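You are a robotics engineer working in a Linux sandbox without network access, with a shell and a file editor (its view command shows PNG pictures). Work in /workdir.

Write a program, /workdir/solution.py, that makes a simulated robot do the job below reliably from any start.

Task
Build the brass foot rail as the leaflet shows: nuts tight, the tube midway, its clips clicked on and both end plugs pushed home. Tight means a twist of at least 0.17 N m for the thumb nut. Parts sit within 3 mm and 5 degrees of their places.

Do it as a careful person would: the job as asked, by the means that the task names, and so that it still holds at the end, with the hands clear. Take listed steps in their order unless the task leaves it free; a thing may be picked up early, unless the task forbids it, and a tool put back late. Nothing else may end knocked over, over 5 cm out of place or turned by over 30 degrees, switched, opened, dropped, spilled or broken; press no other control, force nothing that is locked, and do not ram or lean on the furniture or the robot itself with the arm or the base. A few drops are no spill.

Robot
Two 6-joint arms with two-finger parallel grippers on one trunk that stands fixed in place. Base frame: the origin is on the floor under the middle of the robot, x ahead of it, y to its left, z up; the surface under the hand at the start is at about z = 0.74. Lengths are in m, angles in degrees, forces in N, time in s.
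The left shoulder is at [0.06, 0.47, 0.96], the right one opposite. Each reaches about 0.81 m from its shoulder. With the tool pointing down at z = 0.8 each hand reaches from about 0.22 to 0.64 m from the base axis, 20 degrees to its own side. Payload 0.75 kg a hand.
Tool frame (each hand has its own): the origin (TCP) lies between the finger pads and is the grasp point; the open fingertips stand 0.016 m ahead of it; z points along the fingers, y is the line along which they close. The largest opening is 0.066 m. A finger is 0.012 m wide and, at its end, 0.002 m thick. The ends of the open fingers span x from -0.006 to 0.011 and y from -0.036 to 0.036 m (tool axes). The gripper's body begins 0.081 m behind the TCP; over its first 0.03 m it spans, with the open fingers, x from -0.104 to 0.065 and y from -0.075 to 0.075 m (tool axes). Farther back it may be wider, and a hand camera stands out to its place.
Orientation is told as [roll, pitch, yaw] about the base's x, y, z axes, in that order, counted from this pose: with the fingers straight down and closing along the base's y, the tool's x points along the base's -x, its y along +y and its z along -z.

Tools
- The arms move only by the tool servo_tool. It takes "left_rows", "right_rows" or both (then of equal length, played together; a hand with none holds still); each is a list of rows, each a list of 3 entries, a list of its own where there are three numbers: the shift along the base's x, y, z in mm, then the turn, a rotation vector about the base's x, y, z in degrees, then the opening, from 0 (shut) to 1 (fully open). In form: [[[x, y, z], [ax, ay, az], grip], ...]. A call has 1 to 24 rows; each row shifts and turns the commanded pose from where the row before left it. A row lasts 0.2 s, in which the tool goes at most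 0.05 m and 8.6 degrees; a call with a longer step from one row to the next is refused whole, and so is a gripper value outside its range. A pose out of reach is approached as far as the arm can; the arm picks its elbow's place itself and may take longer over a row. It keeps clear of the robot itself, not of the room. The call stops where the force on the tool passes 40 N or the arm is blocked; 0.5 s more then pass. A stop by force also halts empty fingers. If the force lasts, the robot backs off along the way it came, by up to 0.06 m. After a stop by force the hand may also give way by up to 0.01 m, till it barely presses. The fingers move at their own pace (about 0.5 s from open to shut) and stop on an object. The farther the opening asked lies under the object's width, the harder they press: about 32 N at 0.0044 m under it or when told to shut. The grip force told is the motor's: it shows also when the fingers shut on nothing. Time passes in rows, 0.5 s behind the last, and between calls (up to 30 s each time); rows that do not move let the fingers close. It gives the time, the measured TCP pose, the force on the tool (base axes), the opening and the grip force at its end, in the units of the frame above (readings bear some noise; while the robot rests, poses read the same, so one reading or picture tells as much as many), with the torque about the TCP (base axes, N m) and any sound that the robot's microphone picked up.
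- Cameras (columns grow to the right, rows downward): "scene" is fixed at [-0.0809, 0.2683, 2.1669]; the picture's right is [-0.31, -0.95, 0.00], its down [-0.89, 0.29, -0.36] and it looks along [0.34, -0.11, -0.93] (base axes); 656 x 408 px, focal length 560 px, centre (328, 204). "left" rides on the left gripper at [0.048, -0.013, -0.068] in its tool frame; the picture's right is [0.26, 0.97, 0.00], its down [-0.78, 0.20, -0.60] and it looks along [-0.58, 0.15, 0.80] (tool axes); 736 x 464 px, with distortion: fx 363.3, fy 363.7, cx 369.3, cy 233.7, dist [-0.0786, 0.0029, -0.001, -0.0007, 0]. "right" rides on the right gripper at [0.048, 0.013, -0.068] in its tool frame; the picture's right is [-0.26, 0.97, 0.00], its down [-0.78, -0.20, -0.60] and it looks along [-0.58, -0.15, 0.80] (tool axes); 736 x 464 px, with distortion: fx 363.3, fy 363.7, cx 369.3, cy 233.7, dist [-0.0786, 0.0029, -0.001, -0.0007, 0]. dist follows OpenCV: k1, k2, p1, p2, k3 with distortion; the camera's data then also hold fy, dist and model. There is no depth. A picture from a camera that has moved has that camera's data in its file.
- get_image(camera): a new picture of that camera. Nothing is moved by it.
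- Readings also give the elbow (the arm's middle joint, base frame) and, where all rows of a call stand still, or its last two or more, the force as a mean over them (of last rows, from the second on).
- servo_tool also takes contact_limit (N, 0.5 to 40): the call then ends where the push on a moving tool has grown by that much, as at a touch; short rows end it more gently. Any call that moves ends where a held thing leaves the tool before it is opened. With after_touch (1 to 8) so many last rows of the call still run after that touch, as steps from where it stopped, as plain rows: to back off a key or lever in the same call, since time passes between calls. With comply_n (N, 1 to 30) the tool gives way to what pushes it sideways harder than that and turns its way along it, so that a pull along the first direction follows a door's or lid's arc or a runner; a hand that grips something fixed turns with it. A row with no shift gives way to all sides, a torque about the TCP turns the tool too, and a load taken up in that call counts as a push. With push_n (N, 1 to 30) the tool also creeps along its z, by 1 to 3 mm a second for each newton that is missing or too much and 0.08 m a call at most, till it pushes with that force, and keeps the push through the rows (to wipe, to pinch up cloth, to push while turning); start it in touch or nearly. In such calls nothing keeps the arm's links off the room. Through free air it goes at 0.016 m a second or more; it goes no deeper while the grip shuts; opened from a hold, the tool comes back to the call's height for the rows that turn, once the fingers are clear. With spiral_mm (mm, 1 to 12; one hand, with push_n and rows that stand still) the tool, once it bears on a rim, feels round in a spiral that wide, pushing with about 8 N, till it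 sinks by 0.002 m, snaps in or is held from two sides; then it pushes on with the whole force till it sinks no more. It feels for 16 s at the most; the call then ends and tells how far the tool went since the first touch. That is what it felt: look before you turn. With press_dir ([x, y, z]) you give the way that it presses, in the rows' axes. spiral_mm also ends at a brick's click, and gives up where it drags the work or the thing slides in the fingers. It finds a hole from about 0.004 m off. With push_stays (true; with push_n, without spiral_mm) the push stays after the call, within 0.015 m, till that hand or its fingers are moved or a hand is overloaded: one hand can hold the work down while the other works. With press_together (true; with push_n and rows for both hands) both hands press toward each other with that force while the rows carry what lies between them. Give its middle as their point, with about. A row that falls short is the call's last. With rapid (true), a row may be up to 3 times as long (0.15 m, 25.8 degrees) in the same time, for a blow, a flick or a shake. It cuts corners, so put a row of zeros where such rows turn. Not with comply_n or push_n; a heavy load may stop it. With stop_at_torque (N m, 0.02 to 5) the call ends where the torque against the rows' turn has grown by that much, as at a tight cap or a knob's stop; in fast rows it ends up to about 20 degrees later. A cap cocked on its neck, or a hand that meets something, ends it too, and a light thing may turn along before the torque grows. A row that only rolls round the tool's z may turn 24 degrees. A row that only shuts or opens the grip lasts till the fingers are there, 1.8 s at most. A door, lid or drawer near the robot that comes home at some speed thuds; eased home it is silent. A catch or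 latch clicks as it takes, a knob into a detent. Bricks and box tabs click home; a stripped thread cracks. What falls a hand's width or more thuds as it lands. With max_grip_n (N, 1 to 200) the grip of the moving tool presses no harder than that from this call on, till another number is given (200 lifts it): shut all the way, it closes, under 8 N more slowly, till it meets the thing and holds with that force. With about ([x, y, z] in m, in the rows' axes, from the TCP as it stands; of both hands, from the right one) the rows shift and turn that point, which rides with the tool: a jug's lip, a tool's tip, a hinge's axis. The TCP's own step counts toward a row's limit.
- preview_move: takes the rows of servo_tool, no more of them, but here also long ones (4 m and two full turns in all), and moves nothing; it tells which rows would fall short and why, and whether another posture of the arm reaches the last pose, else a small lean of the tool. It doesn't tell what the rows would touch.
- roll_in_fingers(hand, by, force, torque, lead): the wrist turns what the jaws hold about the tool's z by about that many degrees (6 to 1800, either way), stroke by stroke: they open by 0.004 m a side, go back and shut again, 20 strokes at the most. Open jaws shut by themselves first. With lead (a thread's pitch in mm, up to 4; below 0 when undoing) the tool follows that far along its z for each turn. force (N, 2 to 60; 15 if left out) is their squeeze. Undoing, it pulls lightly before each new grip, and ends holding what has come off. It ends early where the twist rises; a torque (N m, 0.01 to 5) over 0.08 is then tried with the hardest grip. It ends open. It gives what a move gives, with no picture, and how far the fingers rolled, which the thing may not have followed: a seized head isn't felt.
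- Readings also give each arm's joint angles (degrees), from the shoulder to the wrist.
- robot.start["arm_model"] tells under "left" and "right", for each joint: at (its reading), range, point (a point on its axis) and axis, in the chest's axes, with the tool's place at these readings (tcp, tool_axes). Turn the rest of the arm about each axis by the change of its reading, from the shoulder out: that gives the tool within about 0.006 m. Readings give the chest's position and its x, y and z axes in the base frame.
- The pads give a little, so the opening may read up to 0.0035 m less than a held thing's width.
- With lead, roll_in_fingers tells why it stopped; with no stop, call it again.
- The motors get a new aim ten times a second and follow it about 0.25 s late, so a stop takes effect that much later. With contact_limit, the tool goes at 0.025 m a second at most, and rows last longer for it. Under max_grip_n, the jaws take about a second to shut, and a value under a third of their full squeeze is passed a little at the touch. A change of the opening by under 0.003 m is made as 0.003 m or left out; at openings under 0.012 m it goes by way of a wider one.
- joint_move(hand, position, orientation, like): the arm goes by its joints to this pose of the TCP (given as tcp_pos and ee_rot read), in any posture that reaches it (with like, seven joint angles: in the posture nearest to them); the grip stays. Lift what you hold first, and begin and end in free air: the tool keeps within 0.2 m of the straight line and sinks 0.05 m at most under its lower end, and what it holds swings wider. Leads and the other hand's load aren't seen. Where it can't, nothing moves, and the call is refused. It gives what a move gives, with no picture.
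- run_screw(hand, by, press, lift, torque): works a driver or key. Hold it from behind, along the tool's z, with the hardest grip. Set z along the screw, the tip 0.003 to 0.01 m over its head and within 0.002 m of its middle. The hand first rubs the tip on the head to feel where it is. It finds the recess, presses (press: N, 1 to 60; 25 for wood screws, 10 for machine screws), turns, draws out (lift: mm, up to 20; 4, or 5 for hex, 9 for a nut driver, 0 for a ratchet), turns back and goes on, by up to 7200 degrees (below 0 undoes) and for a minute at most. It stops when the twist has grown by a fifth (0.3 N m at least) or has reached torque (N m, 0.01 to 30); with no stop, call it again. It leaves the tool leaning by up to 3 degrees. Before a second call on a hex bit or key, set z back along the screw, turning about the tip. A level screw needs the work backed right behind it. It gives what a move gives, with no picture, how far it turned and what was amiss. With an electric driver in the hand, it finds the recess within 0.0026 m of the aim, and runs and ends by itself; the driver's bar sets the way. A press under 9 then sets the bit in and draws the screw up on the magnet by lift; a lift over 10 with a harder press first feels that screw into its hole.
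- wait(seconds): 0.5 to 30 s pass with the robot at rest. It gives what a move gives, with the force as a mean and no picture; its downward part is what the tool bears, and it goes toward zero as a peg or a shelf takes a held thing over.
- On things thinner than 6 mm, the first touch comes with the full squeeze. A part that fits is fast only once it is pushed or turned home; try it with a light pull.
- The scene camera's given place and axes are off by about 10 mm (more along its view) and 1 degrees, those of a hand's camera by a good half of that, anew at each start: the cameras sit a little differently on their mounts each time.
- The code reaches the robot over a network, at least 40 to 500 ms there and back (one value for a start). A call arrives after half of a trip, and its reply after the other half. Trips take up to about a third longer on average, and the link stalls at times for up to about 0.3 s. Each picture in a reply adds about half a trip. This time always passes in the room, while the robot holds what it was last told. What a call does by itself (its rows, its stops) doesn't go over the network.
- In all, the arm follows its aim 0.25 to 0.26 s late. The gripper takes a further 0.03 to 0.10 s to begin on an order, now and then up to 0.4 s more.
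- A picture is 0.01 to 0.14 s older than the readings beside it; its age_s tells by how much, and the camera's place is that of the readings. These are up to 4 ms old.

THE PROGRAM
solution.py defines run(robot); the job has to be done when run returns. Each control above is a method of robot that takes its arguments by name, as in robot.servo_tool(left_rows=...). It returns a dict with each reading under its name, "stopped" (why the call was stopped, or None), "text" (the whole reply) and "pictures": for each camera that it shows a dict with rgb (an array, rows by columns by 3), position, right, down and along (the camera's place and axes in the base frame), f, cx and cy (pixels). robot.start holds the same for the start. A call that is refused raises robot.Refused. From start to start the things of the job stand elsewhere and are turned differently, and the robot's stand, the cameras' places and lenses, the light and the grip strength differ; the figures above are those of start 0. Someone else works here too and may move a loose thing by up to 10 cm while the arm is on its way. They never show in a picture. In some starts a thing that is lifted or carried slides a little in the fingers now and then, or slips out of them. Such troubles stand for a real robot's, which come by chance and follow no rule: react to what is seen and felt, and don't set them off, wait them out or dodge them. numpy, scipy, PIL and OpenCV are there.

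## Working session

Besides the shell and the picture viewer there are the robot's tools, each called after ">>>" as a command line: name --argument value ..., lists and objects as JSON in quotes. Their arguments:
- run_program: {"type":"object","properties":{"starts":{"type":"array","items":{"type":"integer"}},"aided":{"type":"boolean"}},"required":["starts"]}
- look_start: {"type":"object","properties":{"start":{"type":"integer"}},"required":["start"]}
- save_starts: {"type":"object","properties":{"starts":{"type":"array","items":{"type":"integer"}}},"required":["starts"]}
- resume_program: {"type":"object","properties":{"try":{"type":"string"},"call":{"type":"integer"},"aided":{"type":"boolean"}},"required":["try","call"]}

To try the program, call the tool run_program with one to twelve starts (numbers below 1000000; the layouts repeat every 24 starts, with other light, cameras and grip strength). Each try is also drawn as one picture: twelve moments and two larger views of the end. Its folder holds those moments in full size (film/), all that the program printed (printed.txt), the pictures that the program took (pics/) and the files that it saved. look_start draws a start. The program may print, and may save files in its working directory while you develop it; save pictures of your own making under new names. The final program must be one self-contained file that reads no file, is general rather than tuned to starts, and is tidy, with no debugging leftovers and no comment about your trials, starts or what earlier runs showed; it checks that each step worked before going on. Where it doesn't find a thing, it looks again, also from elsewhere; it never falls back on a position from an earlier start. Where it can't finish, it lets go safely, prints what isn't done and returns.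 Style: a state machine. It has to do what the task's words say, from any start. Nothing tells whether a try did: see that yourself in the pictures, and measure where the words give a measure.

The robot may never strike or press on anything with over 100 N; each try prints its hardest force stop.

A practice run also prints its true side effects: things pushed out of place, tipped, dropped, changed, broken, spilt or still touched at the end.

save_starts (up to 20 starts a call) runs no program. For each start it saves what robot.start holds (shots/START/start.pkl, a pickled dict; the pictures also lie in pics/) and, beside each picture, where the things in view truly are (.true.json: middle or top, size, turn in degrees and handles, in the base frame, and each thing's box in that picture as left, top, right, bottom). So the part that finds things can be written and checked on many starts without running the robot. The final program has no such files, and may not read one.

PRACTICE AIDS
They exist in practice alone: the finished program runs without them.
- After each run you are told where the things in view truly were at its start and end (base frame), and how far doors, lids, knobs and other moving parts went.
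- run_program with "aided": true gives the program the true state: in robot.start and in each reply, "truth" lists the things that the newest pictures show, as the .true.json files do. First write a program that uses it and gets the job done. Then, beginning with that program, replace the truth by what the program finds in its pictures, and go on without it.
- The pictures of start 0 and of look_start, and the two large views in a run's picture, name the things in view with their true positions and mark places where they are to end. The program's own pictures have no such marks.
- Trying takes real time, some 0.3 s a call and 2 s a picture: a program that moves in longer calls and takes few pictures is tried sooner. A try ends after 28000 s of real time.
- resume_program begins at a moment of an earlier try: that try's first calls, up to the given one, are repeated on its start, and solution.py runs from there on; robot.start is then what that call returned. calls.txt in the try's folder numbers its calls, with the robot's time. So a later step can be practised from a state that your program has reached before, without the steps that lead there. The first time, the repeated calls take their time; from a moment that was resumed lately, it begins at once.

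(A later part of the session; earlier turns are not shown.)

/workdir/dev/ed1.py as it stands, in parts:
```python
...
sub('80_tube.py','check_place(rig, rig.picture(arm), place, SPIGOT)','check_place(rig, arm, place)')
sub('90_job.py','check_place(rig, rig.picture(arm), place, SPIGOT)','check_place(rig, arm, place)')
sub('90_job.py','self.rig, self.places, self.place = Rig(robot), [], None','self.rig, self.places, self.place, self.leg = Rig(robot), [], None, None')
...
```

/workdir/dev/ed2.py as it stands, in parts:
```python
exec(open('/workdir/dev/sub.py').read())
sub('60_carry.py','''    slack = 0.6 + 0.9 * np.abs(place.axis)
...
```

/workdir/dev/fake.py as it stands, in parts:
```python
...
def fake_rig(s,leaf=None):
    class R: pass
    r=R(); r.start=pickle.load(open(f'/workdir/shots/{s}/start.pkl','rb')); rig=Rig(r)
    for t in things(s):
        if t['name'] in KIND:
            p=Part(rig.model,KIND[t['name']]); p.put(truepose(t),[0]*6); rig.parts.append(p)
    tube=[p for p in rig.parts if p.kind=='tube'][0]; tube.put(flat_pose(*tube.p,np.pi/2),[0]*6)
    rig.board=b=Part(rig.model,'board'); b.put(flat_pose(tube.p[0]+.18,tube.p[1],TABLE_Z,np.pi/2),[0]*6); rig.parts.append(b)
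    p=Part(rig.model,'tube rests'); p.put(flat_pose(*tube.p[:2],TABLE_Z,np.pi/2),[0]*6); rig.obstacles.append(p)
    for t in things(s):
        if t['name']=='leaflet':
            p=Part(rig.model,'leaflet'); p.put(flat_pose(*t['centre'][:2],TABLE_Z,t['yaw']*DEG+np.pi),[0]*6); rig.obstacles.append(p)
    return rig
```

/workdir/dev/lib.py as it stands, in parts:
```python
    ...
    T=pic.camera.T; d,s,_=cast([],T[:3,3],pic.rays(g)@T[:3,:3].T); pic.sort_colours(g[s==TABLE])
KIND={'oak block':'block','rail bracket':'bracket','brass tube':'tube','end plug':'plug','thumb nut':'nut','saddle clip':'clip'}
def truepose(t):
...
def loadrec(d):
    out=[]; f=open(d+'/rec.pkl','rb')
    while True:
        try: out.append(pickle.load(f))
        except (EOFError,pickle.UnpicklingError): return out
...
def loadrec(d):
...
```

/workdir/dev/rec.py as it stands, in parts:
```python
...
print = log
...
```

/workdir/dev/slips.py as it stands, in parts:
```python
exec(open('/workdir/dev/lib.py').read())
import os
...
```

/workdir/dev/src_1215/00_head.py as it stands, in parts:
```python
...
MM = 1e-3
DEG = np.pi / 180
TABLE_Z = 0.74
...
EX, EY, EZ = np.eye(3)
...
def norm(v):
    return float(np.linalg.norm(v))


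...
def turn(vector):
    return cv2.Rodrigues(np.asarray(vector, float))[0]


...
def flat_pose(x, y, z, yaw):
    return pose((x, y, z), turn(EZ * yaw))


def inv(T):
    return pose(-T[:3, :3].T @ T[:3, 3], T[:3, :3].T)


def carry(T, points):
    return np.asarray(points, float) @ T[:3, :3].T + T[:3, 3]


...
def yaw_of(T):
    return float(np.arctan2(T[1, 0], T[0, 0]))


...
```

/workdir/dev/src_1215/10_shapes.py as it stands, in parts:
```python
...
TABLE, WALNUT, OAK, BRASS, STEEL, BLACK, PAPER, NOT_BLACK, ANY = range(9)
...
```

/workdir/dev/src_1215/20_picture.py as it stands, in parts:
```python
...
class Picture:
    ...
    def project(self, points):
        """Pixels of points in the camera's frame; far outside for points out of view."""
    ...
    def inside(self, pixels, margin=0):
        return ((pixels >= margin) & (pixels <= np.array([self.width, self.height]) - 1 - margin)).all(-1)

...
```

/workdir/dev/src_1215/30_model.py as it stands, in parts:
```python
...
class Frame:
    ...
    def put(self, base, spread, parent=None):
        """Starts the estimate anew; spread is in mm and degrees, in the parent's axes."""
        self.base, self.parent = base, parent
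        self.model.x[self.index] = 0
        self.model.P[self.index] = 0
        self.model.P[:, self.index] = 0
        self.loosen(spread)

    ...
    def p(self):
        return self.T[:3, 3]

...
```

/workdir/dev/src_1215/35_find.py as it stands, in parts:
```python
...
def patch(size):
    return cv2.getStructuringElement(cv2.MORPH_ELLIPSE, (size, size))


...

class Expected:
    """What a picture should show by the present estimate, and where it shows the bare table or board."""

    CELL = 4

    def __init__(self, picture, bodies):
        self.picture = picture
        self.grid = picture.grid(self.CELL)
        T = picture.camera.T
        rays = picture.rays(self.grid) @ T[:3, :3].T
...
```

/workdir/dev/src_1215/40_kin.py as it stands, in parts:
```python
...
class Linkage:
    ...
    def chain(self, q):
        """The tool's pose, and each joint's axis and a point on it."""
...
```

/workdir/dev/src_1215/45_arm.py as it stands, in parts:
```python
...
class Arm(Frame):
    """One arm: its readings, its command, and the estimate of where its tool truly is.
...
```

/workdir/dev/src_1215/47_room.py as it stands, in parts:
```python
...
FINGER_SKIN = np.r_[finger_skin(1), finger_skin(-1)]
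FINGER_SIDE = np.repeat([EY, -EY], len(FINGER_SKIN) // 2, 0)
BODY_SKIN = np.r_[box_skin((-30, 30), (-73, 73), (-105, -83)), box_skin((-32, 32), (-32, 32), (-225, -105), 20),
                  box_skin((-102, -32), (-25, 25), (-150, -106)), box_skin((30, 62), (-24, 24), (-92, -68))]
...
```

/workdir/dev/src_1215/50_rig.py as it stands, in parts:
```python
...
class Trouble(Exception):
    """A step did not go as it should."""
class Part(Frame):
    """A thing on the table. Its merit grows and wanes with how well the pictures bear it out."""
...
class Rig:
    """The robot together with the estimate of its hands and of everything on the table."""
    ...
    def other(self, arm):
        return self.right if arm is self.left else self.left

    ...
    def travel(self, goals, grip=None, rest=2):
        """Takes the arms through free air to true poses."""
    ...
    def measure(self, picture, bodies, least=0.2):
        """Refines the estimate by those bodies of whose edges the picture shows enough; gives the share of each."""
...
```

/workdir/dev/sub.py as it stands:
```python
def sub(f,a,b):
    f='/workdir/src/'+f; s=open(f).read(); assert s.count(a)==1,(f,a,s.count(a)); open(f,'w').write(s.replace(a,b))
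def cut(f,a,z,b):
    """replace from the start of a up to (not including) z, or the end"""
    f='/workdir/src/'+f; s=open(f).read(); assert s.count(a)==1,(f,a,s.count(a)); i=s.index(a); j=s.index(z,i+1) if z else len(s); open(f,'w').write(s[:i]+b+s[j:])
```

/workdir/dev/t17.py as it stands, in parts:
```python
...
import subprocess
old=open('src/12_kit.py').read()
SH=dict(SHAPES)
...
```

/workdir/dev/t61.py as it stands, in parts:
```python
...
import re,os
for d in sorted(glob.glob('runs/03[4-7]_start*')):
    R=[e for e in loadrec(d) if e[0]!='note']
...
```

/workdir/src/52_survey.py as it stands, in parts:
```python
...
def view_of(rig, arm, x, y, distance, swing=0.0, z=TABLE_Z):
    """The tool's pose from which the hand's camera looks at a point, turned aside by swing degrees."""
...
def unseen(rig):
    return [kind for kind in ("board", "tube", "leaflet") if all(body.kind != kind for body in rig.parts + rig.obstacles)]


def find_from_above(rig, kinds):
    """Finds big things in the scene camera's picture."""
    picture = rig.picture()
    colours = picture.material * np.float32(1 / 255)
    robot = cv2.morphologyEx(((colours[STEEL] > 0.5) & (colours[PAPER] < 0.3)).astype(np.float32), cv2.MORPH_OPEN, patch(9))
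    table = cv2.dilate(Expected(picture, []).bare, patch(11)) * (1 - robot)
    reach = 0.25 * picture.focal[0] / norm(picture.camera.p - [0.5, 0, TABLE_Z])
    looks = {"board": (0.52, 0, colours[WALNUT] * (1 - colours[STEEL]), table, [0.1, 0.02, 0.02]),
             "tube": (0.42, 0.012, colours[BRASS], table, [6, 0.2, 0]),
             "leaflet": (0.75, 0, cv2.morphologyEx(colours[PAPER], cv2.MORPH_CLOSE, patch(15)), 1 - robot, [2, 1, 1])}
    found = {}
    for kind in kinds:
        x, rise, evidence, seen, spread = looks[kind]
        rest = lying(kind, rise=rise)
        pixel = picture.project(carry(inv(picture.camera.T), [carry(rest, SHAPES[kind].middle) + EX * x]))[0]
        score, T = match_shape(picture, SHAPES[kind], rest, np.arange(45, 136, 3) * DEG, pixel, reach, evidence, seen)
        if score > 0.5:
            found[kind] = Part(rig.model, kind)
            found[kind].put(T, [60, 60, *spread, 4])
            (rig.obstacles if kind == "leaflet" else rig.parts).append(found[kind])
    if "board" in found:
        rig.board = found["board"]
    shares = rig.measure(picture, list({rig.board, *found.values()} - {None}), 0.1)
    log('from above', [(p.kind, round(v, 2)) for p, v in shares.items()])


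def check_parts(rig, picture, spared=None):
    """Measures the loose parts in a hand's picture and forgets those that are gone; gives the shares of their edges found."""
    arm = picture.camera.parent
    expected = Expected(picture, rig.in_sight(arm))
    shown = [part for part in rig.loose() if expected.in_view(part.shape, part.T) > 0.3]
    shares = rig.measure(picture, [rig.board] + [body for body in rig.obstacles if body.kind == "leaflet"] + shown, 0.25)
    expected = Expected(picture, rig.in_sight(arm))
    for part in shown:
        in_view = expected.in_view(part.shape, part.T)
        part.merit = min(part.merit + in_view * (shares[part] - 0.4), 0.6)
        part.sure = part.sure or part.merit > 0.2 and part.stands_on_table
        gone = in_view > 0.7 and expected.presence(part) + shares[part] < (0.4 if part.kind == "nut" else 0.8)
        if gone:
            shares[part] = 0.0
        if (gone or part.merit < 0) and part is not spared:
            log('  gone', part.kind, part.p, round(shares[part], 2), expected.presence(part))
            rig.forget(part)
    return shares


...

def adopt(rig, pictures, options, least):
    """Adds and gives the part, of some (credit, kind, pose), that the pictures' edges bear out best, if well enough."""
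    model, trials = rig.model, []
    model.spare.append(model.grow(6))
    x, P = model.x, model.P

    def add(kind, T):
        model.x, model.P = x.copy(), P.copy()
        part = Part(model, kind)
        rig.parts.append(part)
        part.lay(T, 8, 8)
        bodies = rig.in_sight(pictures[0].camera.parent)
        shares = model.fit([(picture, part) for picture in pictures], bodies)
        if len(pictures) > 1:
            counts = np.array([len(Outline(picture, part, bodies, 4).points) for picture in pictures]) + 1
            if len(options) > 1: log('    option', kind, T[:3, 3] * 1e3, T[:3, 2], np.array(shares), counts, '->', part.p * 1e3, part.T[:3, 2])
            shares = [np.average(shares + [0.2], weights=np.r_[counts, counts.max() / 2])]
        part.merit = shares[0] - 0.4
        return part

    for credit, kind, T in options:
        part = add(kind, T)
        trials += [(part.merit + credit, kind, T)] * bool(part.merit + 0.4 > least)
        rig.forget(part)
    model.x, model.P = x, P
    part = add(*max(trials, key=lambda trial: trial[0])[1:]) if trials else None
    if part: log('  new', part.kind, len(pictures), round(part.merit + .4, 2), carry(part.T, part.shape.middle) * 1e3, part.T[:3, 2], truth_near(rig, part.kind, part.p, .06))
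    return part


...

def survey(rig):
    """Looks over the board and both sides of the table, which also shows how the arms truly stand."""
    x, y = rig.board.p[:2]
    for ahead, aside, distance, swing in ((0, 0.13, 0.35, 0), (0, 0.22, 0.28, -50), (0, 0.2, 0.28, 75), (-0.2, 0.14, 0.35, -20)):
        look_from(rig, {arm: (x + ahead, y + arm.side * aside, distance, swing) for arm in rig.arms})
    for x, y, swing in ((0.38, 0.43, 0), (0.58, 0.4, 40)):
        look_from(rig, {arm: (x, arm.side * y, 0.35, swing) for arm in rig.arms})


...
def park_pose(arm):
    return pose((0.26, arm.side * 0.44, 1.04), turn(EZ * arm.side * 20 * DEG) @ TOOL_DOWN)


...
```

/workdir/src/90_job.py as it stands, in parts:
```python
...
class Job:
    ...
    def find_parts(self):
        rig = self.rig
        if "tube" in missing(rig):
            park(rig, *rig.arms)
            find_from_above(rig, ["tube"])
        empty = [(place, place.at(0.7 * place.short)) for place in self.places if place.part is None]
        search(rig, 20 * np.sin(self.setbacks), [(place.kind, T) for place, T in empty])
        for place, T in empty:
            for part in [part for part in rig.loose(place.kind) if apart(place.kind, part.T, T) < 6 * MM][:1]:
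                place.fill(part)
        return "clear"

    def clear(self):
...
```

```bash
cd /workdir && cp -r src dev/src_1355 && sed -n 140,260p src/30_model.py; sed -n 1,52p src/30_model.py; cat dev/sub.py; cat src/00_head.py | head -60
```

```text
        d, s = body.shape.cast(carry(inv(T), eye), rays @ T[:3, :3])
        stuff = np.where(d < depth, s, stuff)
        who = np.where(d < depth, id(body), who)
        depth = np.minimum(d, depth)
    return depth, stuff, who


def on_table(points):
    return (points[..., 0] > 0.2) & (points[..., 0] < 0.82) & (np.abs(points[..., 1]) < 0.63)


class Model:
    """A Kalman filter over the poses of hands, cameras and parts, updated by picture edges."""

    def __init__(self):
        self.x, self.P, self.spare = np.zeros(0), np.zeros((0, 0)), []

    def grow(self, size):
        if size == 6 and self.spare:
            return self.spare.pop()
        self.x, self.P = np.pad(self.x, (0, size)), np.pad(self.P, (0, size))
        return np.arange(len(self.x) - size, len(self.x))

    def solve(self, start, J, residual, weight):
        """One Gauss-Newton step from the present state, with the prior at start."""
        A = (J * weight[:, None]).T @ J
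        b = J.T @ (weight * (residual + J @ (self.x - start)))
        self.x = start + np.linalg.solve(np.eye(len(b)) + self.P @ A, self.P @ b)
        return A

    def slide(self, outline, start):
        """Moves the estimate to where a shifted, turned and scaled outline suits the colours best."""
        k = np.flatnonzero(outline.rim | (outline.inner != outline.outer))
        if len(k) < 12:
            return None
        J = [outline.slopes(np.tile(e, (len(outline.points), 1))) for e in np.eye(2)]
        middle = outline.pixels.mean(0)
        arm = outline.pixels - middle
        size = np.sqrt((arm ** 2).sum(1).mean())
        modes = [(1 + 0 * arm[:, 0], 0 * arm[:, 0]), (0 * arm[:, 0], 1 + 0 * arm[:, 0]),
                 (-arm[:, 1] / size, arm[:, 0] / size), (arm[:, 0] / size, arm[:, 1] / size)]
        rows = np.array([(a @ J[0] + b @ J[1]) / len(arm) for a, b in modes])
        sigma = np.sqrt(np.einsum("ij,jk,ik->i", rows, self.P, rows))
        if sigma.max() < 2:
            return None
        k = k[np.linspace(0, len(k) - 1, min(len(k), 90)).astype(int)]
        field = np.array(modes, np.float32).transpose(0, 2, 1)
        best, reach = np.zeros((1, 4)), np.minimum(3 * sigma, [90, 90, 0.3 * size, 0.2 * size])
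        pace = float(np.clip(reach[:2].max() / 10, 1.5, max(size / 5, 1.5)))
        while True:
            counts = np.minimum(reach / pace + 0.3, [22, 22, 2, 1] if reach[:2].max() > 3 * pace else 2).astype(int)
            steps = pace * np.array(list(itertools.product(*[range(-n, n + 1) for n in counts])))
            grid = (best[:, None] + steps).reshape(-1, 4)
            score = np.concatenate([outline.suits(k, np.tensordot(part, field[:, k], 1), pace)
                                    for part in np.array_split(grid.astype(np.float32), 1 + len(grid) // 2000)])
            score -= 0.015 * ((grid / np.maximum(sigma, 1)) ** 2).sum(1)
            if pace <= 1.5:
                return outline, outline.pixels + np.tensordot(grid[score.argmax()], field, 1)
            best = []
            while len(best) < 3 and score.max() > -9:
                best.append(grid[score.argmax()])
                score[np.abs(grid - best[-1])[:, :2].max(1) < 1.5 * pace] = -9
            best, reach, pace = np.array(best), np.minimum(3 * sigma, pace), max(pace / 2.5, 1.5)

    def follow(self, start, aims):
        for _ in range(3):
            J, residual, weight = [], [], []
            for outline, aim in aims:
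                for axis, e in enumerate(np.eye(2)):
                    J.append(outline.slopes(np.tile(e, (len(aim), 1))))
                    residual.append((aim - outline.now())[:, axis])
                    weight.append(np.full(len(aim), 1.0 / len(aim)))
            self.solve(start, np.vstack(J), np.concatenate(residual), np.concatenate(weight))

    def fit(self, views, bodies, search=True):
        """Updates the state by the edges of (picture, body) pairs; gives each pair's share of edges found."""
        start = self.x.copy()
        aims = []
        for picture, body in views if search else ():
            aim = self.slide(Outline(picture, body, bodies, 5), start)
            if aim:
                aims.append(aim)
                self.follow(start, aims)
        A, found = 0, []
        for reach, sigmas in ((12, (5, 4, 3, 2.5)), (6, (2.5, 2, 1.5, 1.2)), (3.5, (1.0, 0.8, 0.7, 0.7))):
            outlines = [Outline(picture, body, bodies, 4) for picture, body in views]
            used = [o for o in outlines if len(o.points) >= 6]
            if not used:
                return [0.0] * len(views)
            for o in used:
                o.offsets, o.merits = o.picture.edges_across(o, reach)
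                o.J = o.slopes(o.normal)
            for sigma in sigmas:
                residual, weight = [], []
                for o in used:
                    miss = o.offsets - ((o.now() - o.pixels) * o.normal).sum(1)[:, None]
                    like = o.merits ** 2 * np.exp(-0.5 * (miss / sigma) ** 2)
                    total = like.sum(1)
                    residual.append((like * miss).sum(1) / (total + 1e-9))
                    o.trust = total / (total + 0.15) * o.weight
                    weight.append(o.trust / max(sigma, 1.0) ** 2 * min(1.0, 100 / o.weight.sum()))
                A = self.solve(start, np.vstack([o.J for o in used]), np.concatenate(residual), np.concatenate(weight))
            found = [o.found() if o in used else 0.0 for o in outlines]
        P = np.linalg.solve(np.eye(len(self.x)) + self.P @ A, self.P)
        self.P = (P + P.T) / 2
        return found


# ---------------------------------------------------------------- the estimate of where everything is

class Frame:
    """A pose, relative to its parent, whose error is a part of the model's state."""

    is_loose = False

    def __init__(self, model, size=6, shape=None):
        self.model, self.shape = model, shape
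        self.index = model.grow(size)
        self.basis = np.eye(6, size)
        self.parent, self.base = None, np.eye(4)

    def put(self, base, spread, parent=None):
        """Starts the estimate anew; spread is in mm and degrees, in the parent's axes."""
        self.base, self.parent = base, parent
        self.model.x[self.index] = 0
        self.model.P[self.index] = 0
        self.model.P[:, self.index] = 0
        self.loosen(spread)

    def loosen(self, spread):
        i = self.index[:6]
        self.model.P[i, i] += (np.asarray(spread, float) * np.repeat([MM, DEG], 3)) ** 2

    def loosen_along(self, shift):
        self.model.P[np.ix_(self.index[:3], self.index[:3])] += np.outer(shift, shift) * MM ** 2

    @property
    def local(self):
        return moved(self.base, self.basis @ self.model.x[self.index])

    @property
    def T(self):
        return self.local if self.parent is None else self.parent.T @ self.local

    @property
    def p(self):
        return self.T[:3, 3]

    def slopes(self, points, directions):
        """How far points riding on this frame go along the directions, per unit of state."""
        J = np.zeros((len(points), len(self.model.x)))
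        frame = self
        while frame is not None:
            R = np.eye(3) if frame.parent is None else frame.parent.T[:3, :3]
            J[:, frame.index] += np.c_[directions @ R, np.cross(points - frame.p, directions) @ R] @ frame.basis
            frame = frame.parent
        return J


def sub(f,a,b):
    f='/workdir/src/'+f; s=open(f).read(); assert s.count(a)==1,(f,a,s.count(a)); open(f,'w').write(s.replace(a,b))
def cut(f,a,z,b):
    """replace from the start of a up to (not including) z, or the end"""
    f='/workdir/src/'+f; s=open(f).read(); assert s.count(a)==1,(f,a,s.count(a)); i=s.index(a); j=s.index(z,i+1) if z else len(s); open(f,'w').write(s[:i]+b+s[j:])
"""Builds the brass foot rail: blocks, brackets, nuts, tube, clips, plugs.

All lengths are in metres and all angles in radians unless a name says otherwise.
Poses are 4 x 4 matrices. Every part's frame has its origin in the middle of its
underside as it first stands on the table.
"""
import functools
import itertools

import cv2
import numpy as np
from scipy.optimize import linprog
from scipy.spatial.transform import Rotation

MM = 1e-3
DEG = np.pi / 180
TABLE_Z = 0.74
HANDS = ("left", "right")
EX, EY, EZ = np.eye(3)
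TOOL_DOWN = np.diag([-1.0, 1.0, -1.0])


# ---------------------------------------------------------------- poses

def norm(v):
    return float(np.linalg.norm(v))


def unit(v):
    return v / np.maximum(np.linalg.norm(v, axis=-1, keepdims=True), 1e-12)


def turn(vector):
    return cv2.Rodrigues(np.asarray(vector, float))[0]


def turn_of(R):
    return Rotation.from_matrix(R).as_rotvec()


def pose(p=(0, 0, 0), R=None):
    T = np.eye(4)
    T[:3, 3] = p
    if R is not None:
        T[:3, :3] = R
    return T


def flat_pose(x, y, z, yaw):
    return pose((x, y, z), turn(EZ * yaw))


def inv(T):
    return pose(-T[:3, :3].T @ T[:3, 3], T[:3, :3].T)


def carry(T, points):
    return np.asarray(points, float) @ T[:3, :3].T + T[:3, 3]
```

```bash
cd /workdir && export OMP_NUM_THREADS=1 && cat > dev/p60.py <<'E'
exec(open('/workdir/dev/sub.py').read())
sub('35_find.py','''class Expected:
''','''def sweep(picture, face, near, evidence, seen):
    """Three unlike poses near a point at which a face covers the evidence and its surroundings don't, with their scores."""
    middle, sides = np.array(face[0]) * MM, np.array(face[1:]) * MM
    grid = np.array(list(itertools.product(np.linspace(-1, 1, 11), np.linspace(-1, 1, 5))))
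    rim, sizes = grid[np.abs(grid).max(1) == 1], np.linalg.norm(sides, axis=1)
    probes = middle + np.r_[grid * (1 - 0.008 / sizes), rim * (1 + 0.016 / sizes)] @ sides
    spots = near + np.array(list(itertools.product(np.arange(-0.22, 0.221, 0.01), np.arange(-0.3, 0.31, 0.015), [0])))
    maps, yaws, scores = np.array([evidence - 0.3, -evidence]) * seen * 255, np.arange(48, 133, 3) * DEG, []
    for yaw in yaws:
        points = spots[:, None] + probes @ turn(EZ * yaw).T
        pixels = picture.project(carry(inv(picture.camera.T), points.reshape(-1, 3))).reshape(len(spots), -1, 2)
        fits = picture.share((np.arange(len(probes)) >= len(grid)).astype(int), pixels, maps) * picture.inside(pixels)
        scores.append(fits[:, :len(grid)].mean(1) + 0.7 * fits[:, len(grid):].mean(1))
    scores, found = np.array(scores), []
    for _ in range(3):
        i, j = np.unravel_index(scores.argmax(), scores.shape)
        found.append((scores[i, j], flat_pose(*spots[j], yaws[i])))
        scores[np.abs(yaws - yaws[i])[:, None] * sizes[0] + np.linalg.norm(spots - spots[j], axis=1) < 0.06] = -1
    return found


class Expected:
''')
cut('52_survey.py','def find_from_above(','def check_parts(','''def find_big(rig, kinds, arm=None):
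    """Looks for big things in a picture of the scene camera, or of a hand's; adds those that its edges bear out."""
    picture, model = rig.picture(arm), rig.model
    colours = picture.material * np.float32(1 / 255)
    robot = cv2.morphologyEx(((colours[STEEL] > 0.5) & (colours[PAPER] < 0.3)).astype(np.float32), cv2.MORPH_OPEN, patch(9))
    expected = Expected(picture, [] if arm is None else arm.fingers)
    seen, table = expected.clear * (1 - robot), cv2.dilate(expected.bare, patch(11)) * (1 - robot)
    looks = {"board": (0.52, 0, colours[WALNUT] * (1 - colours[STEEL]), table, [0.1, 0.02, 0.02], 0.45),
             "tube": (0.44, 0.012, colours[BRASS], table, [6, 0.2, 0], 0.2),
             "leaflet": (0.78, 0, cv2.morphologyEx(colours[PAPER], cv2.MORPH_CLOSE, patch(15)), seen, [2, 1, 1], 0.55)}
    for kind in kinds:
        x, rise, evidence, seen, spread, least = looks[kind]
        body, among = Part(model, kind), rig.obstacles if kind == "leaflet" else rig.parts
        among.append(body)
        start, trials = (model.x, model.P), [(0, model.x, model.P, None)]
        for score, T in sweep(picture, FACES[kind], np.array([x, 0, TABLE_Z + rise]), evidence, seen):
            model.x, model.P = start[0].copy(), start[1].copy()
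            body.put(T, [30, 30, *spread, 3])
            share = rig.measure(picture, [body], 0)[body] if score > 0.2 else 0
            log('  big', kind, round(score, 2), round(share, 2), body.p, round(yaw_of(body.T) / DEG))
            trials += [(score + share, model.x, model.P, T)] * bool(share > least)
        _, model.x, model.P, body.base = max(trials, key=lambda trial: trial[0])
        if body.base is None:
            among.remove(body)
        elif kind == "board":
            rig.board = body


def find_big_things(rig):
    """Looks for board, tube and leaflet by the scene camera and, while one is not found, from other places."""
    find_big(rig, unseen(rig))
    for (x, swing), arm in itertools.product(((0.6, 0), (0.5, 25), (0.7, -20)), rig.arms):
        view = view_of(rig, arm, x, arm.side * 0.05, 0.52, swing) if unseen(rig) else None
        if view is not None:
            rig.travel({arm: view, rig.other(arm): park_pose(rig.other(arm))}, Arm.OPENING)
            find_big(rig, unseen(rig), arm)
            find_big(rig, unseen(rig))


''')
sub('12_kit.py','''KIT = {''','''# The middle and the half sides, in mm, of the face by which a big thing is found.
FACES = {"board": ((0, 0, 20), (230, 0, 0), (0, 55, 0)), "tube": ((0, 0, 19), (220, 0, 0), (0, 19, 0)),
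         "leaflet": ((0, 29, 132), (210, 0, 0), (0, -66, 132))}
KIT = {''')
cut('90_job.py','        for _ in range(3):\n            find_from_above','        survey(rig)','''        find_big_things(rig)
        if unseen(rig):
            raise Trouble(f"the {unseen(rig)[0]} can't be seen")
''')
sub('90_job.py','            find_from_above(rig, ["tube"])','            find_big_things(rig)')
E
python3 dev/p60.py; cat > dev/t64.py <<'E'
exec(open('/workdir/dev/lib.py').read())
import json
U=np.repeat([MM,DEG],3); V='-v' in sys.argv; truth_near=lambda *a:''
L=[]
def log(*a):
    L.append(a)
    if V: print(*a)
class S:
    def __init__(s,st): s.start=st
    def get_image(s,camera): return {'pictures':{camera:s.start['pictures'][camera]}}
LEAF={}
for d in glob.glob('runs/03[4-7]_start*')+glob.glob('runs/028_start*'):
    k=int(d.split('start')[1])%24
    if k not in LEAF:
        t=next((t for e in loadrec(d) for t in e[2].get('truth',[]) if t['name']=='leaflet'),None)
        if t: LEAF[k]=t
TUBE={k:[t for c in ('scene','left','right') for t in (lambda j:j if isinstance(j,list) else j.get('things',j))(json.load(open(f'shots/{k}/pics/000_{c}.true.json'))) if t['name']=='brass tube'][0] for k in range(24)}
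cam=[a[1:] for a in sys.argv if a in('-left','-right')]
for s in [a for a in sys.argv[1:] if a[0]!='-']:
    t0=time.time(); rig=Rig(S(pickle.load(open(f'shots/{s}/start.pkl','rb')))); L.clear(); k=int(s)%24
    find_big(rig,unseen(rig),getattr(rig,cam[0]) if cam else None)
    tb=np.array(TUBE[k].get('centre',TUBE[k].get('middle'))[:2]); T={'board':(tb+[.18,0],90),'tube':(tb,90),'leaflet':(np.array(LEAF[k]['centre'][:2]),LEAF[k]['yaw']+180)}
    out=''; bad=False
    for kind in T:
        b=[b for b in rig.parts+rig.obstacles if b.kind==kind]; sc=[a[2:4] for a in L if a[1]==kind]
        if not b: out+=f' {kind} NONE {[(float(a),float(b)) for a,b in sc]}'; bad=True; continue
        e=(b[0].p[:2]-T[kind][0])*1e3; dy=yaw_of(b[0].T)/DEG-T[kind][1]; w=norm(e)>45 or abs(dy)>5; bad|=w
        out+=f' {kind} {norm(e):.0f} {dy:.0f} {"WRONG" if w else ""} {tuple(map(float,max(sc,key=sum)))}'
    if bad or V or '-a' in sys.argv: print(s,out,round(time.time()-t0,1),flush=True)
E
python3 dev/t64.py 1011 1015 1038 1041 1053 1000 0 -a
```

```text
1011  board 25 1  (0.6200000047683716, 0.77) tube 23 1  (0.5699999928474426, 0.76) leaflet 33 1  (0.699999988079071, 0.81) 1.9
1015  board 3 -0  (0.5199999809265137, 0.74) tube 9 -0  (0.49000000953674316, 0.56) leaflet 16 0  (0.6399999856948853, 0.84) 1.8
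1038  board 11 0  (0.5099999904632568, 0.72) tube NONE [(0.1899999976158142, 0.0), (0.1599999964237213, 0.0), (0.15000000596046448, 0.0)] leaflet 13 1  (0.699999988079071, 0.83) 1.6
1041  board 11 0  (0.5400000214576721, 0.67) tube 11 0  (0.5299999713897705, 0.58) leaflet 18 1  (0.6600000262260437, 0.82) 1.7
1053  board 16 1  (0.550000011920929, 0.73) tube 22 1  (0.44999998807907104, 0.6) leaflet 11 2  (0.6700000166893005, 0.82) 1.8
1000  board 19 -1  (0.41999998688697815, 0.57) tube 21 -0  (0.6100000143051147, 0.55) leaflet 19 -1  (0.5199999809265137, 0.76) 1.6
0  board 7 0  (0.3700000047683716, 0.54) tube 6 0  (0.4399999976158142, 0.47) leaflet 8 -0  (0.6700000166893005, 0.83) 1.6
```

```bash
cd /workdir && export OMP_NUM_THREADS=1 && sed -i 's/(float(a),float(b)) for a,b in sc/(round(float(a),2),float(b)) for a,b in sc/; s/{tuple(map(float,max(sc,key=sum)))}/{np.array(max(sc,key=sum))}/' dev/t64.py && (python3 dev/t64.py $(seq 1000 1079) $(seq 0 23) > v/scene.txt 2>&1 & (python3 dev/t64.py $(seq 1000 1023) -left > v/left.txt 2>&1;  python3 dev/t64.py $(seq 1000 1023) -right > v/right.txt 2>&1); wait); cut -c1-230 v/scene.txt; echo; cut -c1-230 v/left.txt;  echo; cut -c1-230 v/right.txt
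```

```text
1004  board 27 -2  [0.48 0.6 ] tube 115 -1 WRONG [0.34 0.37] leaflet 26 -1  [0.52 0.77] 1.7
1007  board 14 -1  [0.52 0.65] tube 164 -1 WRONG [0.52 0.36] leaflet 12 -1  [0.68 0.82] 1.7
1008  board NONE [(0.3, 0.39), (0.25, 0.39), (0.24, 0.38)] tube 16 -1  [0.56 0.52] leaflet 11 -1  [0.7  0.87] 1.6
1010  board 8 -1  [0.54 0.51] tube 84 -1 WRONG [0.34 0.45] leaflet 6 -0  [0.61 0.86] 1.7
1012  board 17 1  [0.46 0.62] tube 214 7 WRONG [0.42 0.28] leaflet 20 1  [0.64 0.83] 1.7
1014  board 10 -0  [0.5  0.66] tube NONE [(0.17, 0.0), (0.09, 0.0), (0.08, 0.0)] leaflet 8 0  [0.61 0.86] 1.6
1016  board 32 0  [0.47 0.64] tube 175 -7 WRONG [0.21 0.21] leaflet 29 1  [0.68 0.85] 1.6
1021  board 9 1  [0.6  0.69] tube NONE [(0.21, 0.16), (0.19, 0.0), (0.17, 0.0)] leaflet 14 1  [0.63 0.86] 1.8
1030  board 18 0  [0.44 0.48] tube 50 0 WRONG [0.41 0.23] leaflet 20 0  [0.62 0.87] 1.6
1031  board 23 0  [0.42 0.58] tube 184 -0 WRONG [0.5  0.45] leaflet 25 -0  [0.63 0.78] 1.9
1032  board 7 0  [0.54 0.57] tube NONE [(0.08, 0.0), (0.04, 0.0), (0.03, 0.0)] leaflet 8 -0  [0.67 0.86] 1.5
1033  board 17 1  [0.44 0.67] tube NONE [(0.08, 0.0), (0.07, 0.0), (0.06, 0.0)] leaflet 13 0  [0.6  0.86] 1.7
1035  board 21 -1  [0.42 0.58] tube NONE [(0.18, 0.0), (0.14, 0.0), (0.14, 0.0)] leaflet 22 -1  [0.65 0.84] 1.7
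1037  board 7 0  [0.52 0.58] tube 115 -0 WRONG [0.24 0.4 ] leaflet 9 1  [0.68 0.86] 1.6
1038  board 11 0  [0.51 0.72] tube NONE [(0.19, 0.0), (0.16, 0.0), (0.15, 0.0)] leaflet 13 1  [0.7  0.83] 1.7
1042  board 31 -0  [0.58 0.67] tube 236 4 WRONG [0.28 0.22] leaflet 28 -1  [0.63 0.86] 1.8
1045  board NONE [(0.21, 0.44), (0.11, 0.0), (0.09, 0.0)] tube 4 0  [0.54 0.6 ] leaflet 9 -0  [0.52 0.71] 1.7
1047  board 8 0  [0.52 0.59] tube 224 4 WRONG [0.26 0.23] leaflet 10 0  [0.69 0.86] 1.7
1048  board 9 -1  [0.52 0.56] tube 98 -1 WRONG [0.44 0.37] leaflet 11 -1  [0.61 0.81] 1.6
1058  board NONE [(0.35, 0.41), (0.3, 0.41), (0.3, 0.4)] tube 12 0  [0.56 0.53] leaflet 12 0  [0.7  0.86] 1.5
1059  board NONE [(0.26, 0.44), (0.18, 0.0), (0.16, 0.0)] tube 69 0 WRONG [0.55 0.38] leaflet 9 -0  [0.62 0.75] 1.6
1060  board 21 -1  [0.43 0.57] tube NONE [(0.2, 0.0), (0.18, 0.0), (0.15, 0.0)] leaflet 23 -0  [0.7  0.86] 1.4
1071  board 15 0  [0.54 0.74] tube NONE [(0.2, 0.0), (0.19, 0.0), (0.16, 0.0)] leaflet 13 0  [0.63 0.85] 1.4
1073  board NONE [(0.32, 0.38), (0.28, 0.36), (0.27, 0.39)] tube 114 -2 WRONG [0.42 0.5 ] leaflet 34 -2  [0.64 0.79] 1.8
1079  board 17 1  [0.5  0.67] tube 268 -1 WRONG [0.4 0.3] leaflet 18 -0  [0.63 0.82] 1.8
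4  board 6 1  [0.42 0.57] tube NONE [(0.16, 0.0), (0.16, 0.0), (0.14, 0.0)] leaflet 6 1  [0.67 0.86] 1.5
5  board 14 0  [0.46 0.56] tube 106 0 WRONG [0.3  0.34] leaflet 13 1  [0.7  0.86] 1.6
6  board 23 1  [0.56 0.64] tube NONE [(0.19, 0.0), (0.16, 0.0), (0.15, 0.0)] leaflet 18 1  [0.55 0.77] 1.5
22  board 13 -0  [0.52 0.61] tube 248 -11 WRONG [0.25 0.26] leaflet 13 -1  [0.65 0.84] 1.8

1000  board 10 0  [0.37 0.72] tube 99 0 WRONG [0.22 0.48] leaflet 11 -2  [0.24 0.71] 2.0
1001  board 12 -3  [0.42 0.81] tube NONE [(0.12, 0.0), (0.11, 0.0), (0.09, 0.0)] leaflet NONE [(0.2, 0.0), (0.19, 0.0), (0.18, 0.0)] 1.6
1002  board 21 -5  [0.26 0.69] tube NONE [(0.23, 0.11), (0.22, 0.09), (0.21, 0.05)] leaflet 31 -6 WRONG [0.2  0.77] 2.0
1003  board NONE [(0.19, 0.0), (0.16, 0.0), (0.15, 0.0)] tube 3 -2  [0.51 0.69] leaflet 29 -3  [0.26 0.86] 1.8
1004  board 12 1  [0.46 0.71] tube NONE [(0.08, 0.0), (0.08, 0.0), (0.07, 0.0)] leaflet 19 2  [0.32 0.74] 1.8
1006  board 11 -3  [0.32 0.77] tube 250 -11 WRONG [0.26 0.22] leaflet NONE [(0.21, 0.19), (0.21, 0.5), (0.2, 0.0)] 1.8
1009  board 13 -3  [0.25 0.77] tube 218 -16 WRONG [0.2  0.29] leaflet NONE [(0.19, 0.0), (0.19, 0.0), (0.19, 0.0)] 1.6
1011  board 17 5  [0.39 0.73] tube NONE [(0.18, 0.0), (0.16, 0.0), (0.11, 0.0)] leaflet 37 6 WRONG [0.35 0.86] 1.8
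1013  board 21 -5 WRONG [0.37 0.7 ] tube 7 -5 WRONG [0.67 0.56] leaflet 44 -5  [0.31 0.81] 2.1
1015  board 13 1  [0.3  0.77] tube 11 1  [0.55 0.82] leaflet NONE [(0.27, 0.36), (0.26, 0.38), (0.25, 0.25)] 2.1
1017  board 43 -8 WRONG [0.48 0.7 ] tube NONE [(0.15, 0.0), (0.15, 0.0), (0.11, 0.0)] leaflet 71 -7 WRONG [0.24 0.85] 1.9
1018  board NONE [(0.0, 0.0), (0.0, 0.0), (0.0, 0.0)] tube NONE [(0.13, 0.0), (0.11, 0.0), (0.11, 0.0)] leaflet NONE [(0.0, 0.0), (0.0, 0.0), (0.0, 0.0)] 1.2
1019  board 17 2  [0.48 0.8 ] tube NONE [(0.08, 0.0), (0.06, 0.0), (0.06, 0.0)] leaflet NONE [(0.2, 0.0), (0.2, 0.0), (0.19, 0.0)] 1.6
1020  board 9 -1  [0.27 0.69] tube 158 -1 WRONG [0.49 0.41] leaflet NONE [(0.19, 0.0), (0.18, 0.0), (0.17, 0.0)] 1.7
1022  board 9 1  [0.3  0.72] tube NONE [(0.04, 0.0), (0.03, 0.0), (0.01, 0.0)] leaflet NONE [(0.08, 0.0), (0.07, 0.0), (0.06, 0.0)] 1.6
1023  board 17 2  [0.26 0.6 ] tube 10 3  [0.56 0.85] leaflet NONE [(0.19, 0.0), (0.19, 0.0), (0.19, 0.0)] 2.0

1000  board 8 -1  [0.23 0.69] tube 9 -1  [0.36 0.82] leaflet NONE [(0.15, 0.0), (0.14, 0.0), (0.14, 0.0)] 1.8
1001  board 7 1  [0.25 0.67] tube 9 1  [0.28 0.83] leaflet NONE [(0.15, 0.0), (0.15, 0.0), (0.14, 0.0)] 2.1
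1002  board 17 2  [0.28 0.75] tube NONE [(0.13, 0.0), (0.1, 0.0), (0.1, 0.0)] leaflet NONE [(0.15, 0.0), (0.15, 0.0), (0.15, 0.0)] 1.9
1004  board 24 -5  [0.35 0.71] tube 13 -5  [0.49 0.83] leaflet 48 -6 WRONG [0.23 0.87] 2.4
1005  board 14 2  [0.31 0.67] tube 8 2  [0.2  0.83] leaflet NONE [(0.19, 0.0), (0.18, 0.0), (0.17, 0.0)] 2.4
1006  board 18 2  [0.27 0.76] tube 10 2  [0.51 0.84] leaflet NONE [(0.28, 0.13), (0.27, 0.53), (0.26, 0.07)] 2.6
1008  board 14 0  [0.27 0.73] tube 11 0  [0.33 0.81] leaflet NONE [(0.13, 0.0), (0.13, 0.0), (0.13, 0.0)] 2.1
1009  board 12 -2  [0.35 0.66] tube 6 -2  [0.21 0.79] leaflet NONE [(0.19, 0.0), (0.18, 0.0), (0.18, 0.0)] 1.9
1010  board 9 -1  [0.25 0.68] tube 10 -1  [0.35 0.8 ] leaflet NONE [(0.2, 0.0), (0.18, 0.0), (0.18, 0.0)] 1.9
1011  board 24 -2  [0.32 0.7 ] tube NONE [(0.58, 0.15), (0.52, 0.07), (0.52, 0.14)] leaflet 37 -3  [0.27 0.81] 2.4
1012  board 33 -8 WRONG [0.27 0.6 ] tube 16 -8 WRONG [0.54 0.72] leaflet 82 -13 WRONG [0.23 0.74] 2.2
1013  board NONE [(0.19, 0.0), (0.18, 0.0), (0.16, 0.0)] tube 63 -10 WRONG [0.43 0.83] leaflet 127 -12 WRONG [0.24 0.64] 1.8
1014  board 6 -2  [0.24 0.69] tube 8 -2  [0.53 0.7 ] leaflet NONE [(0.18, 0.0), (0.18, 0.0), (0.16, 0.0)] 1.8
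1015  board 10 -2  [0.27 0.55] tube 4 -2  [0.24 0.77] leaflet 253 -12 WRONG [0.22 0.67] 1.9
1016  board 9 3  [0.27 0.72] tube 5 3  [0.25 0.82] leaflet NONE [(0.11, 0.0), (0.1, 0.0), (0.09, 0.0)] 1.8
1017  board 3 1  [0.34 0.73] tube 108 1 WRONG [0.48 0.3 ] leaflet 96 3 WRONG [0.3  0.68] 2.1
1019  board NONE [(0.2, 0.0), (0.19, 0.0), (0.15, 0.0)] tube 155 3 WRONG [0.46 0.5 ] leaflet NONE [(0.11, 0.0), (0.11, 0.0), (0.11, 0.0)] 1.7
1020  board 11 4  [0.42 0.76] tube 6 4  [0.37 0.85] leaflet 27 6 WRONG [0.21 0.87] 2.1
1021  board 37 -6 WRONG [0.23 0.7 ] tube 28 -6 WRONG [0.53 0.75] leaflet 70 -8 WRONG [0.2  0.71] 1.7
1023  board 24 -4  [0.23 0.71] tube 16 -4  [0.44 0.82] leaflet 40 -5 WRONG [0.29 0.86] 2.0
```

```bash
cd /workdir && export OMP_NUM_THREADS=1 && cat > dev/p61.py <<'E'
exec(open('/workdir/dev/sub.py').read())
cut('35_find.py','def sweep(','class Expected:','''def sweep(picture, face, near, evidence, seen):
    """The pose near a point at which a face covers the evidence and its surroundings don't, if both its ends are seen."""
    middle, sides = np.array(face[0]) * MM, np.array(face[1:]) * MM
    grid = np.array(list(itertools.product(np.linspace(-1, 1, 11), np.linspace(-1, 1, 5))))
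    rim, sizes = grid[np.abs(grid).max(1) == 1], np.linalg.norm(sides, axis=1)
    probes = middle + np.r_[grid * (1 - 0.008 / sizes), rim * (1 + 0.016 / sizes)] @ sides
    spots = near + np.array(list(itertools.product(np.arange(-0.22, 0.221, 0.01), np.arange(-0.3, 0.31, 0.015), [0])))
    maps, layers = np.array([evidence - 0.3, -evidence, seen]) * seen * 255, np.repeat([0, 1], [len(grid), len(rim)])
    best = 0.25, None
    for yaw in np.arange(48, 133, 3) * DEG:
        points = spots[:, None] + probes @ turn(EZ * yaw).T
        pixels = picture.project(carry(inv(picture.camera.T), points.reshape(-1, 3))).reshape(len(spots), -1, 2)
        fits = picture.share(layers, pixels, maps) * picture.inside(pixels)
        scores = fits[:, :len(grid)].mean(1) + 0.7 * fits[:, len(grid):].mean(1)
        k = scores.argmax()
        if scores[k] > best[0]:
            shown = (picture.share(2, pixels[k], maps) * picture.inside(pixels[k]))[len(grid):]
            best = scores[k], flat_pose(*spots[k], yaw) if min(shown[:5].mean(), shown[-5:].mean()) > 0.5 else None
    log('  sweep', round(best[0], 2))
    return best[1]


''')
cut('52_survey.py','def find_big(','def check_parts(','''def beside_arms(rig, picture):
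    """The part of the scene camera's picture in which the arms hide nothing."""
    mask = np.ones((picture.height, picture.width), np.uint8)
    for arm in rig.arms:
        shoulder, elbow, wrist = arm.linkage.chain(arm.q)[2][1:4]
        hand = carry(arm.T, np.r_[BODY_SKIN, FINGER_SKIN + FINGER_SIDE * arm.width / 2])
        links = [np.array([a, b])[:, None] + 0.05 * np.r_[np.eye(3), -np.eye(3)] for a, b in ((shoulder, elbow), (elbow, wrist))]
        for points in [hand] + links:
            pixels = picture.project(carry(inv(picture.camera.T), points.reshape(-1, 3))).clip(-5000, 5000)
            cv2.fillConvexPoly(mask, cv2.convexHull(pixels.astype(np.int32)), 0)
    return cv2.erode(mask, patch(15))


def find_big(rig, arm=None):
    """Looks for the unseen big things by the scene camera, or by a hand's; adds those that the picture's edges bear out."""
    picture, model = rig.picture(arm), rig.model
    rig.measure(picture, [body for body in rig.parts + rig.obstacles if body.kind in FACES], 0.4)
    colours = picture.material * np.float32(1 / 255)
    expected = Expected(picture, [] if arm is None else arm.fingers)
    free = beside_arms(rig, picture) if arm is None else expected.clear
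    table = cv2.dilate(expected.bare, patch(11)) * free
    looks = {"board": (0, colours[WALNUT] * (1 - colours[STEEL]), table, [0.1, 0.02, 0.02], 0.45),
             "tube": (0.012, colours[BRASS], table, [6, 0.2, 0], 0.35),
             "leaflet": (0, cv2.morphologyEx(colours[PAPER], cv2.MORPH_CLOSE, patch(15)), free, [2, 1, 1], 0.55)}
    for kind in unseen(rig):
        rise, evidence, seen, spread, least = looks[kind]
        T = sweep(picture, FACES[kind], np.array([AHEAD[kind], 0, TABLE_Z + rise]), evidence, seen)
        if T is not None:
            body, among = Part(model, kind), rig.obstacles if kind == "leaflet" else rig.parts
            body.put(T, [40, 40, *spread, 4])
            among.append(body)
            share = rig.measure(picture, [body], least)[body]
            log('  big', kind, round(share, 2), body.p, round(yaw_of(body.T) / DEG))
            if share < least:
                among.remove(body)
            elif kind == "board":
                rig.board = body


def find_big_things(rig):
    """Looks for board, tube and leaflet by the scene camera and, while one is not found, from other places."""
    find_big(rig)
    for (aside, swing), arm in itertools.product(((0, 0), (0.1, 30), (-0.1, -15)), rig.arms):
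        views = [view_of(rig, arm, AHEAD[kind], arm.side * aside, 0.52, swing) for kind in unseen(rig)]
        for view in [view for view in views if view is not None][:1]:
            rig.travel({arm: view, rig.other(arm): park_pose(rig.other(arm))}, Arm.OPENING)
            find_big(rig, arm)
            find_big(rig)


''')
sub('12_kit.py','''# The middle and the half sides, in mm, of the face by which a big thing is found.
''','''# The middle and the half sides, in mm, of the face by which a big thing is found, and how far ahead it is looked for.
''')
sub('12_kit.py','''KIT = {''','''AHEAD = {"board": 0.52, "tube": 0.42, "leaflet": 0.76}
KIT = {''')
sub('52_survey.py','for kind in ("board", "tube", "leaflet") if all','for kind in FACES if all')
E
python3 dev/p61.py; python3 - <<'E'
s=open('/workdir/dev/t64.py').read()
s=s.replace("find_big(rig,unseen(rig),getattr","find_big(rig,getattr").replace("sc=[a[2:4] for a in L if a[1]==kind]","sc=[a[2] for a in L if a[1]==kind]+[float([a[1] for a in L if 'sweep' in a[0]][list(T).index(kind)])]")
s=s.replace("{[(round(float(a),2),float(b)) for a,b in sc]}","{np.array(sc)}").replace("{np.array(max(sc,key=sum))}","{np.array(sc)}")
open('/workdir/dev/t64.py','w').write(s)
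E
(python3 dev/t64.py $(seq 1000 1051) -a > v/s1.txt 2>&1 & python3 dev/t64.py $(seq 1052 1079) $(seq 0 23) -a > v/s2.txt 2>&1; wait); cat v/s1.txt v/s2.txt | grep -v " 1\.[0-9]$^" | grep "WRONG\|Error\|line\|leaflet NONE" | cut -c1-200; for k in board tube leaflet; do echo $k none: $(cat v/s1.txt v/s2.txt | grep -c "$k NONE"); done; cat v/s1.txt v/s2.txt | grep -o "tube NONE \[[0-9. ]*\]" | tr '\n' ' '
```

```text
1004  board NONE [0.33] tube NONE [0.37] leaflet NONE [0.46] 1.2
1015  board 1 -0  [0.74 0.52] tube 64 -0 WRONG [0.38 0.49] leaflet 18 0  [0.84 0.65] 1.4
1019  board NONE [0.25] tube NONE [0.61] leaflet NONE [0.6] 1.2
1025  board NONE [0.3] tube 14 0  [0.55 0.6 ] leaflet NONE [0.62] 1.3
1028  board NONE [0.4] tube NONE [0.42] leaflet NONE [0.53] 1.2
1048  board NONE [0.43] tube NONE [0.43] leaflet NONE [0.67] 1.2
1067  board NONE [0.36] tube 15 1  [0.62 0.58] leaflet NONE [0.63] 1.5
1070  board NONE [0.44] tube NONE [0.48] leaflet NONE [0.52 0.56] 1.3
9  board NONE [0.33] tube 13 -0  [0.55 0.59] leaflet NONE [0.5] 1.3
11  board NONE [0.34] tube NONE [0.43] leaflet NONE [0.55] 1.2
17  board NONE [0.32] tube NONE [0.25] leaflet NONE [0.53 0.61] 1.3
board none: 82
tube none: 83
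leaflet none: 10
tube NONE [0.6] tube NONE [0.48] tube NONE [0.25] tube NONE [0.37] tube NONE [0.38] tube NONE [0.42] tube NONE [0.56] tube NONE [0.48] tube NONE [0.25] tube NONE [0.56] tube NONE [0.39] tube NONE [0.42] tube NONE [0.25] tube NONE [0.25] tube NONE [0.37] tube NONE [0.61] tube NONE [0.25] tube NONE [0.44] tube NONE [0.61] tube NONE [0.47] tube NONE [0.25] tube NONE [0.18 0.27] tube NONE [0.42] tube NONE [0.25] tube NONE [0.51] tube NONE [0.25] tube NONE [0.25] tube NONE [0.35] tube NONE [0.25] tube NONE [0.26] tube NONE [0.25] tube NONE [0.25] tube NONE [0.3] tube NONE [0.25] tube NONE [0.25] tube NONE [0.57] tube NONE [0.61] tube NONE [0.5] tube NONE [0.25] tube NONE [0.43] tube NONE [0.32] tube NONE [0.25] tube NONE [0.35] tube NONE [0.26] tube NONE [0.52] tube NONE [0.54] tube NONE [0.25] tube NONE [0.35] tube NONE [0.25] tube NONE [0.28] tube NONE [0.38] tube NONE [0.26] tube NONE [0.6] tube NONE [0.54] tube NONE [0.48] tube NONE [0.25] tube NONE [0.38] tube NONE [0.25] tube NONE [0.46] tube NONE [0.22 0.54] tube NONE [0.36] tube NONE [0.5] tube NONE [0.47] tube NONE [0.32] tube NONE [0.3] tube NONE [0.25] tube NONE [0.25] tube NONE [0.25] tube NONE [0.32] tube NONE [0.27] tube NONE [0.33] tube NONE [0.43] tube NONE [0.25] tube NONE [0.44] tube NONE [0.36] tube NONE [0.31] tube NONE [0.25] tube NONE [0.48] tube NONE [0.37] tube NONE [0.45] tube NONE [0.47] tube NONE [0.25] tube NONE [0.53] 
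```

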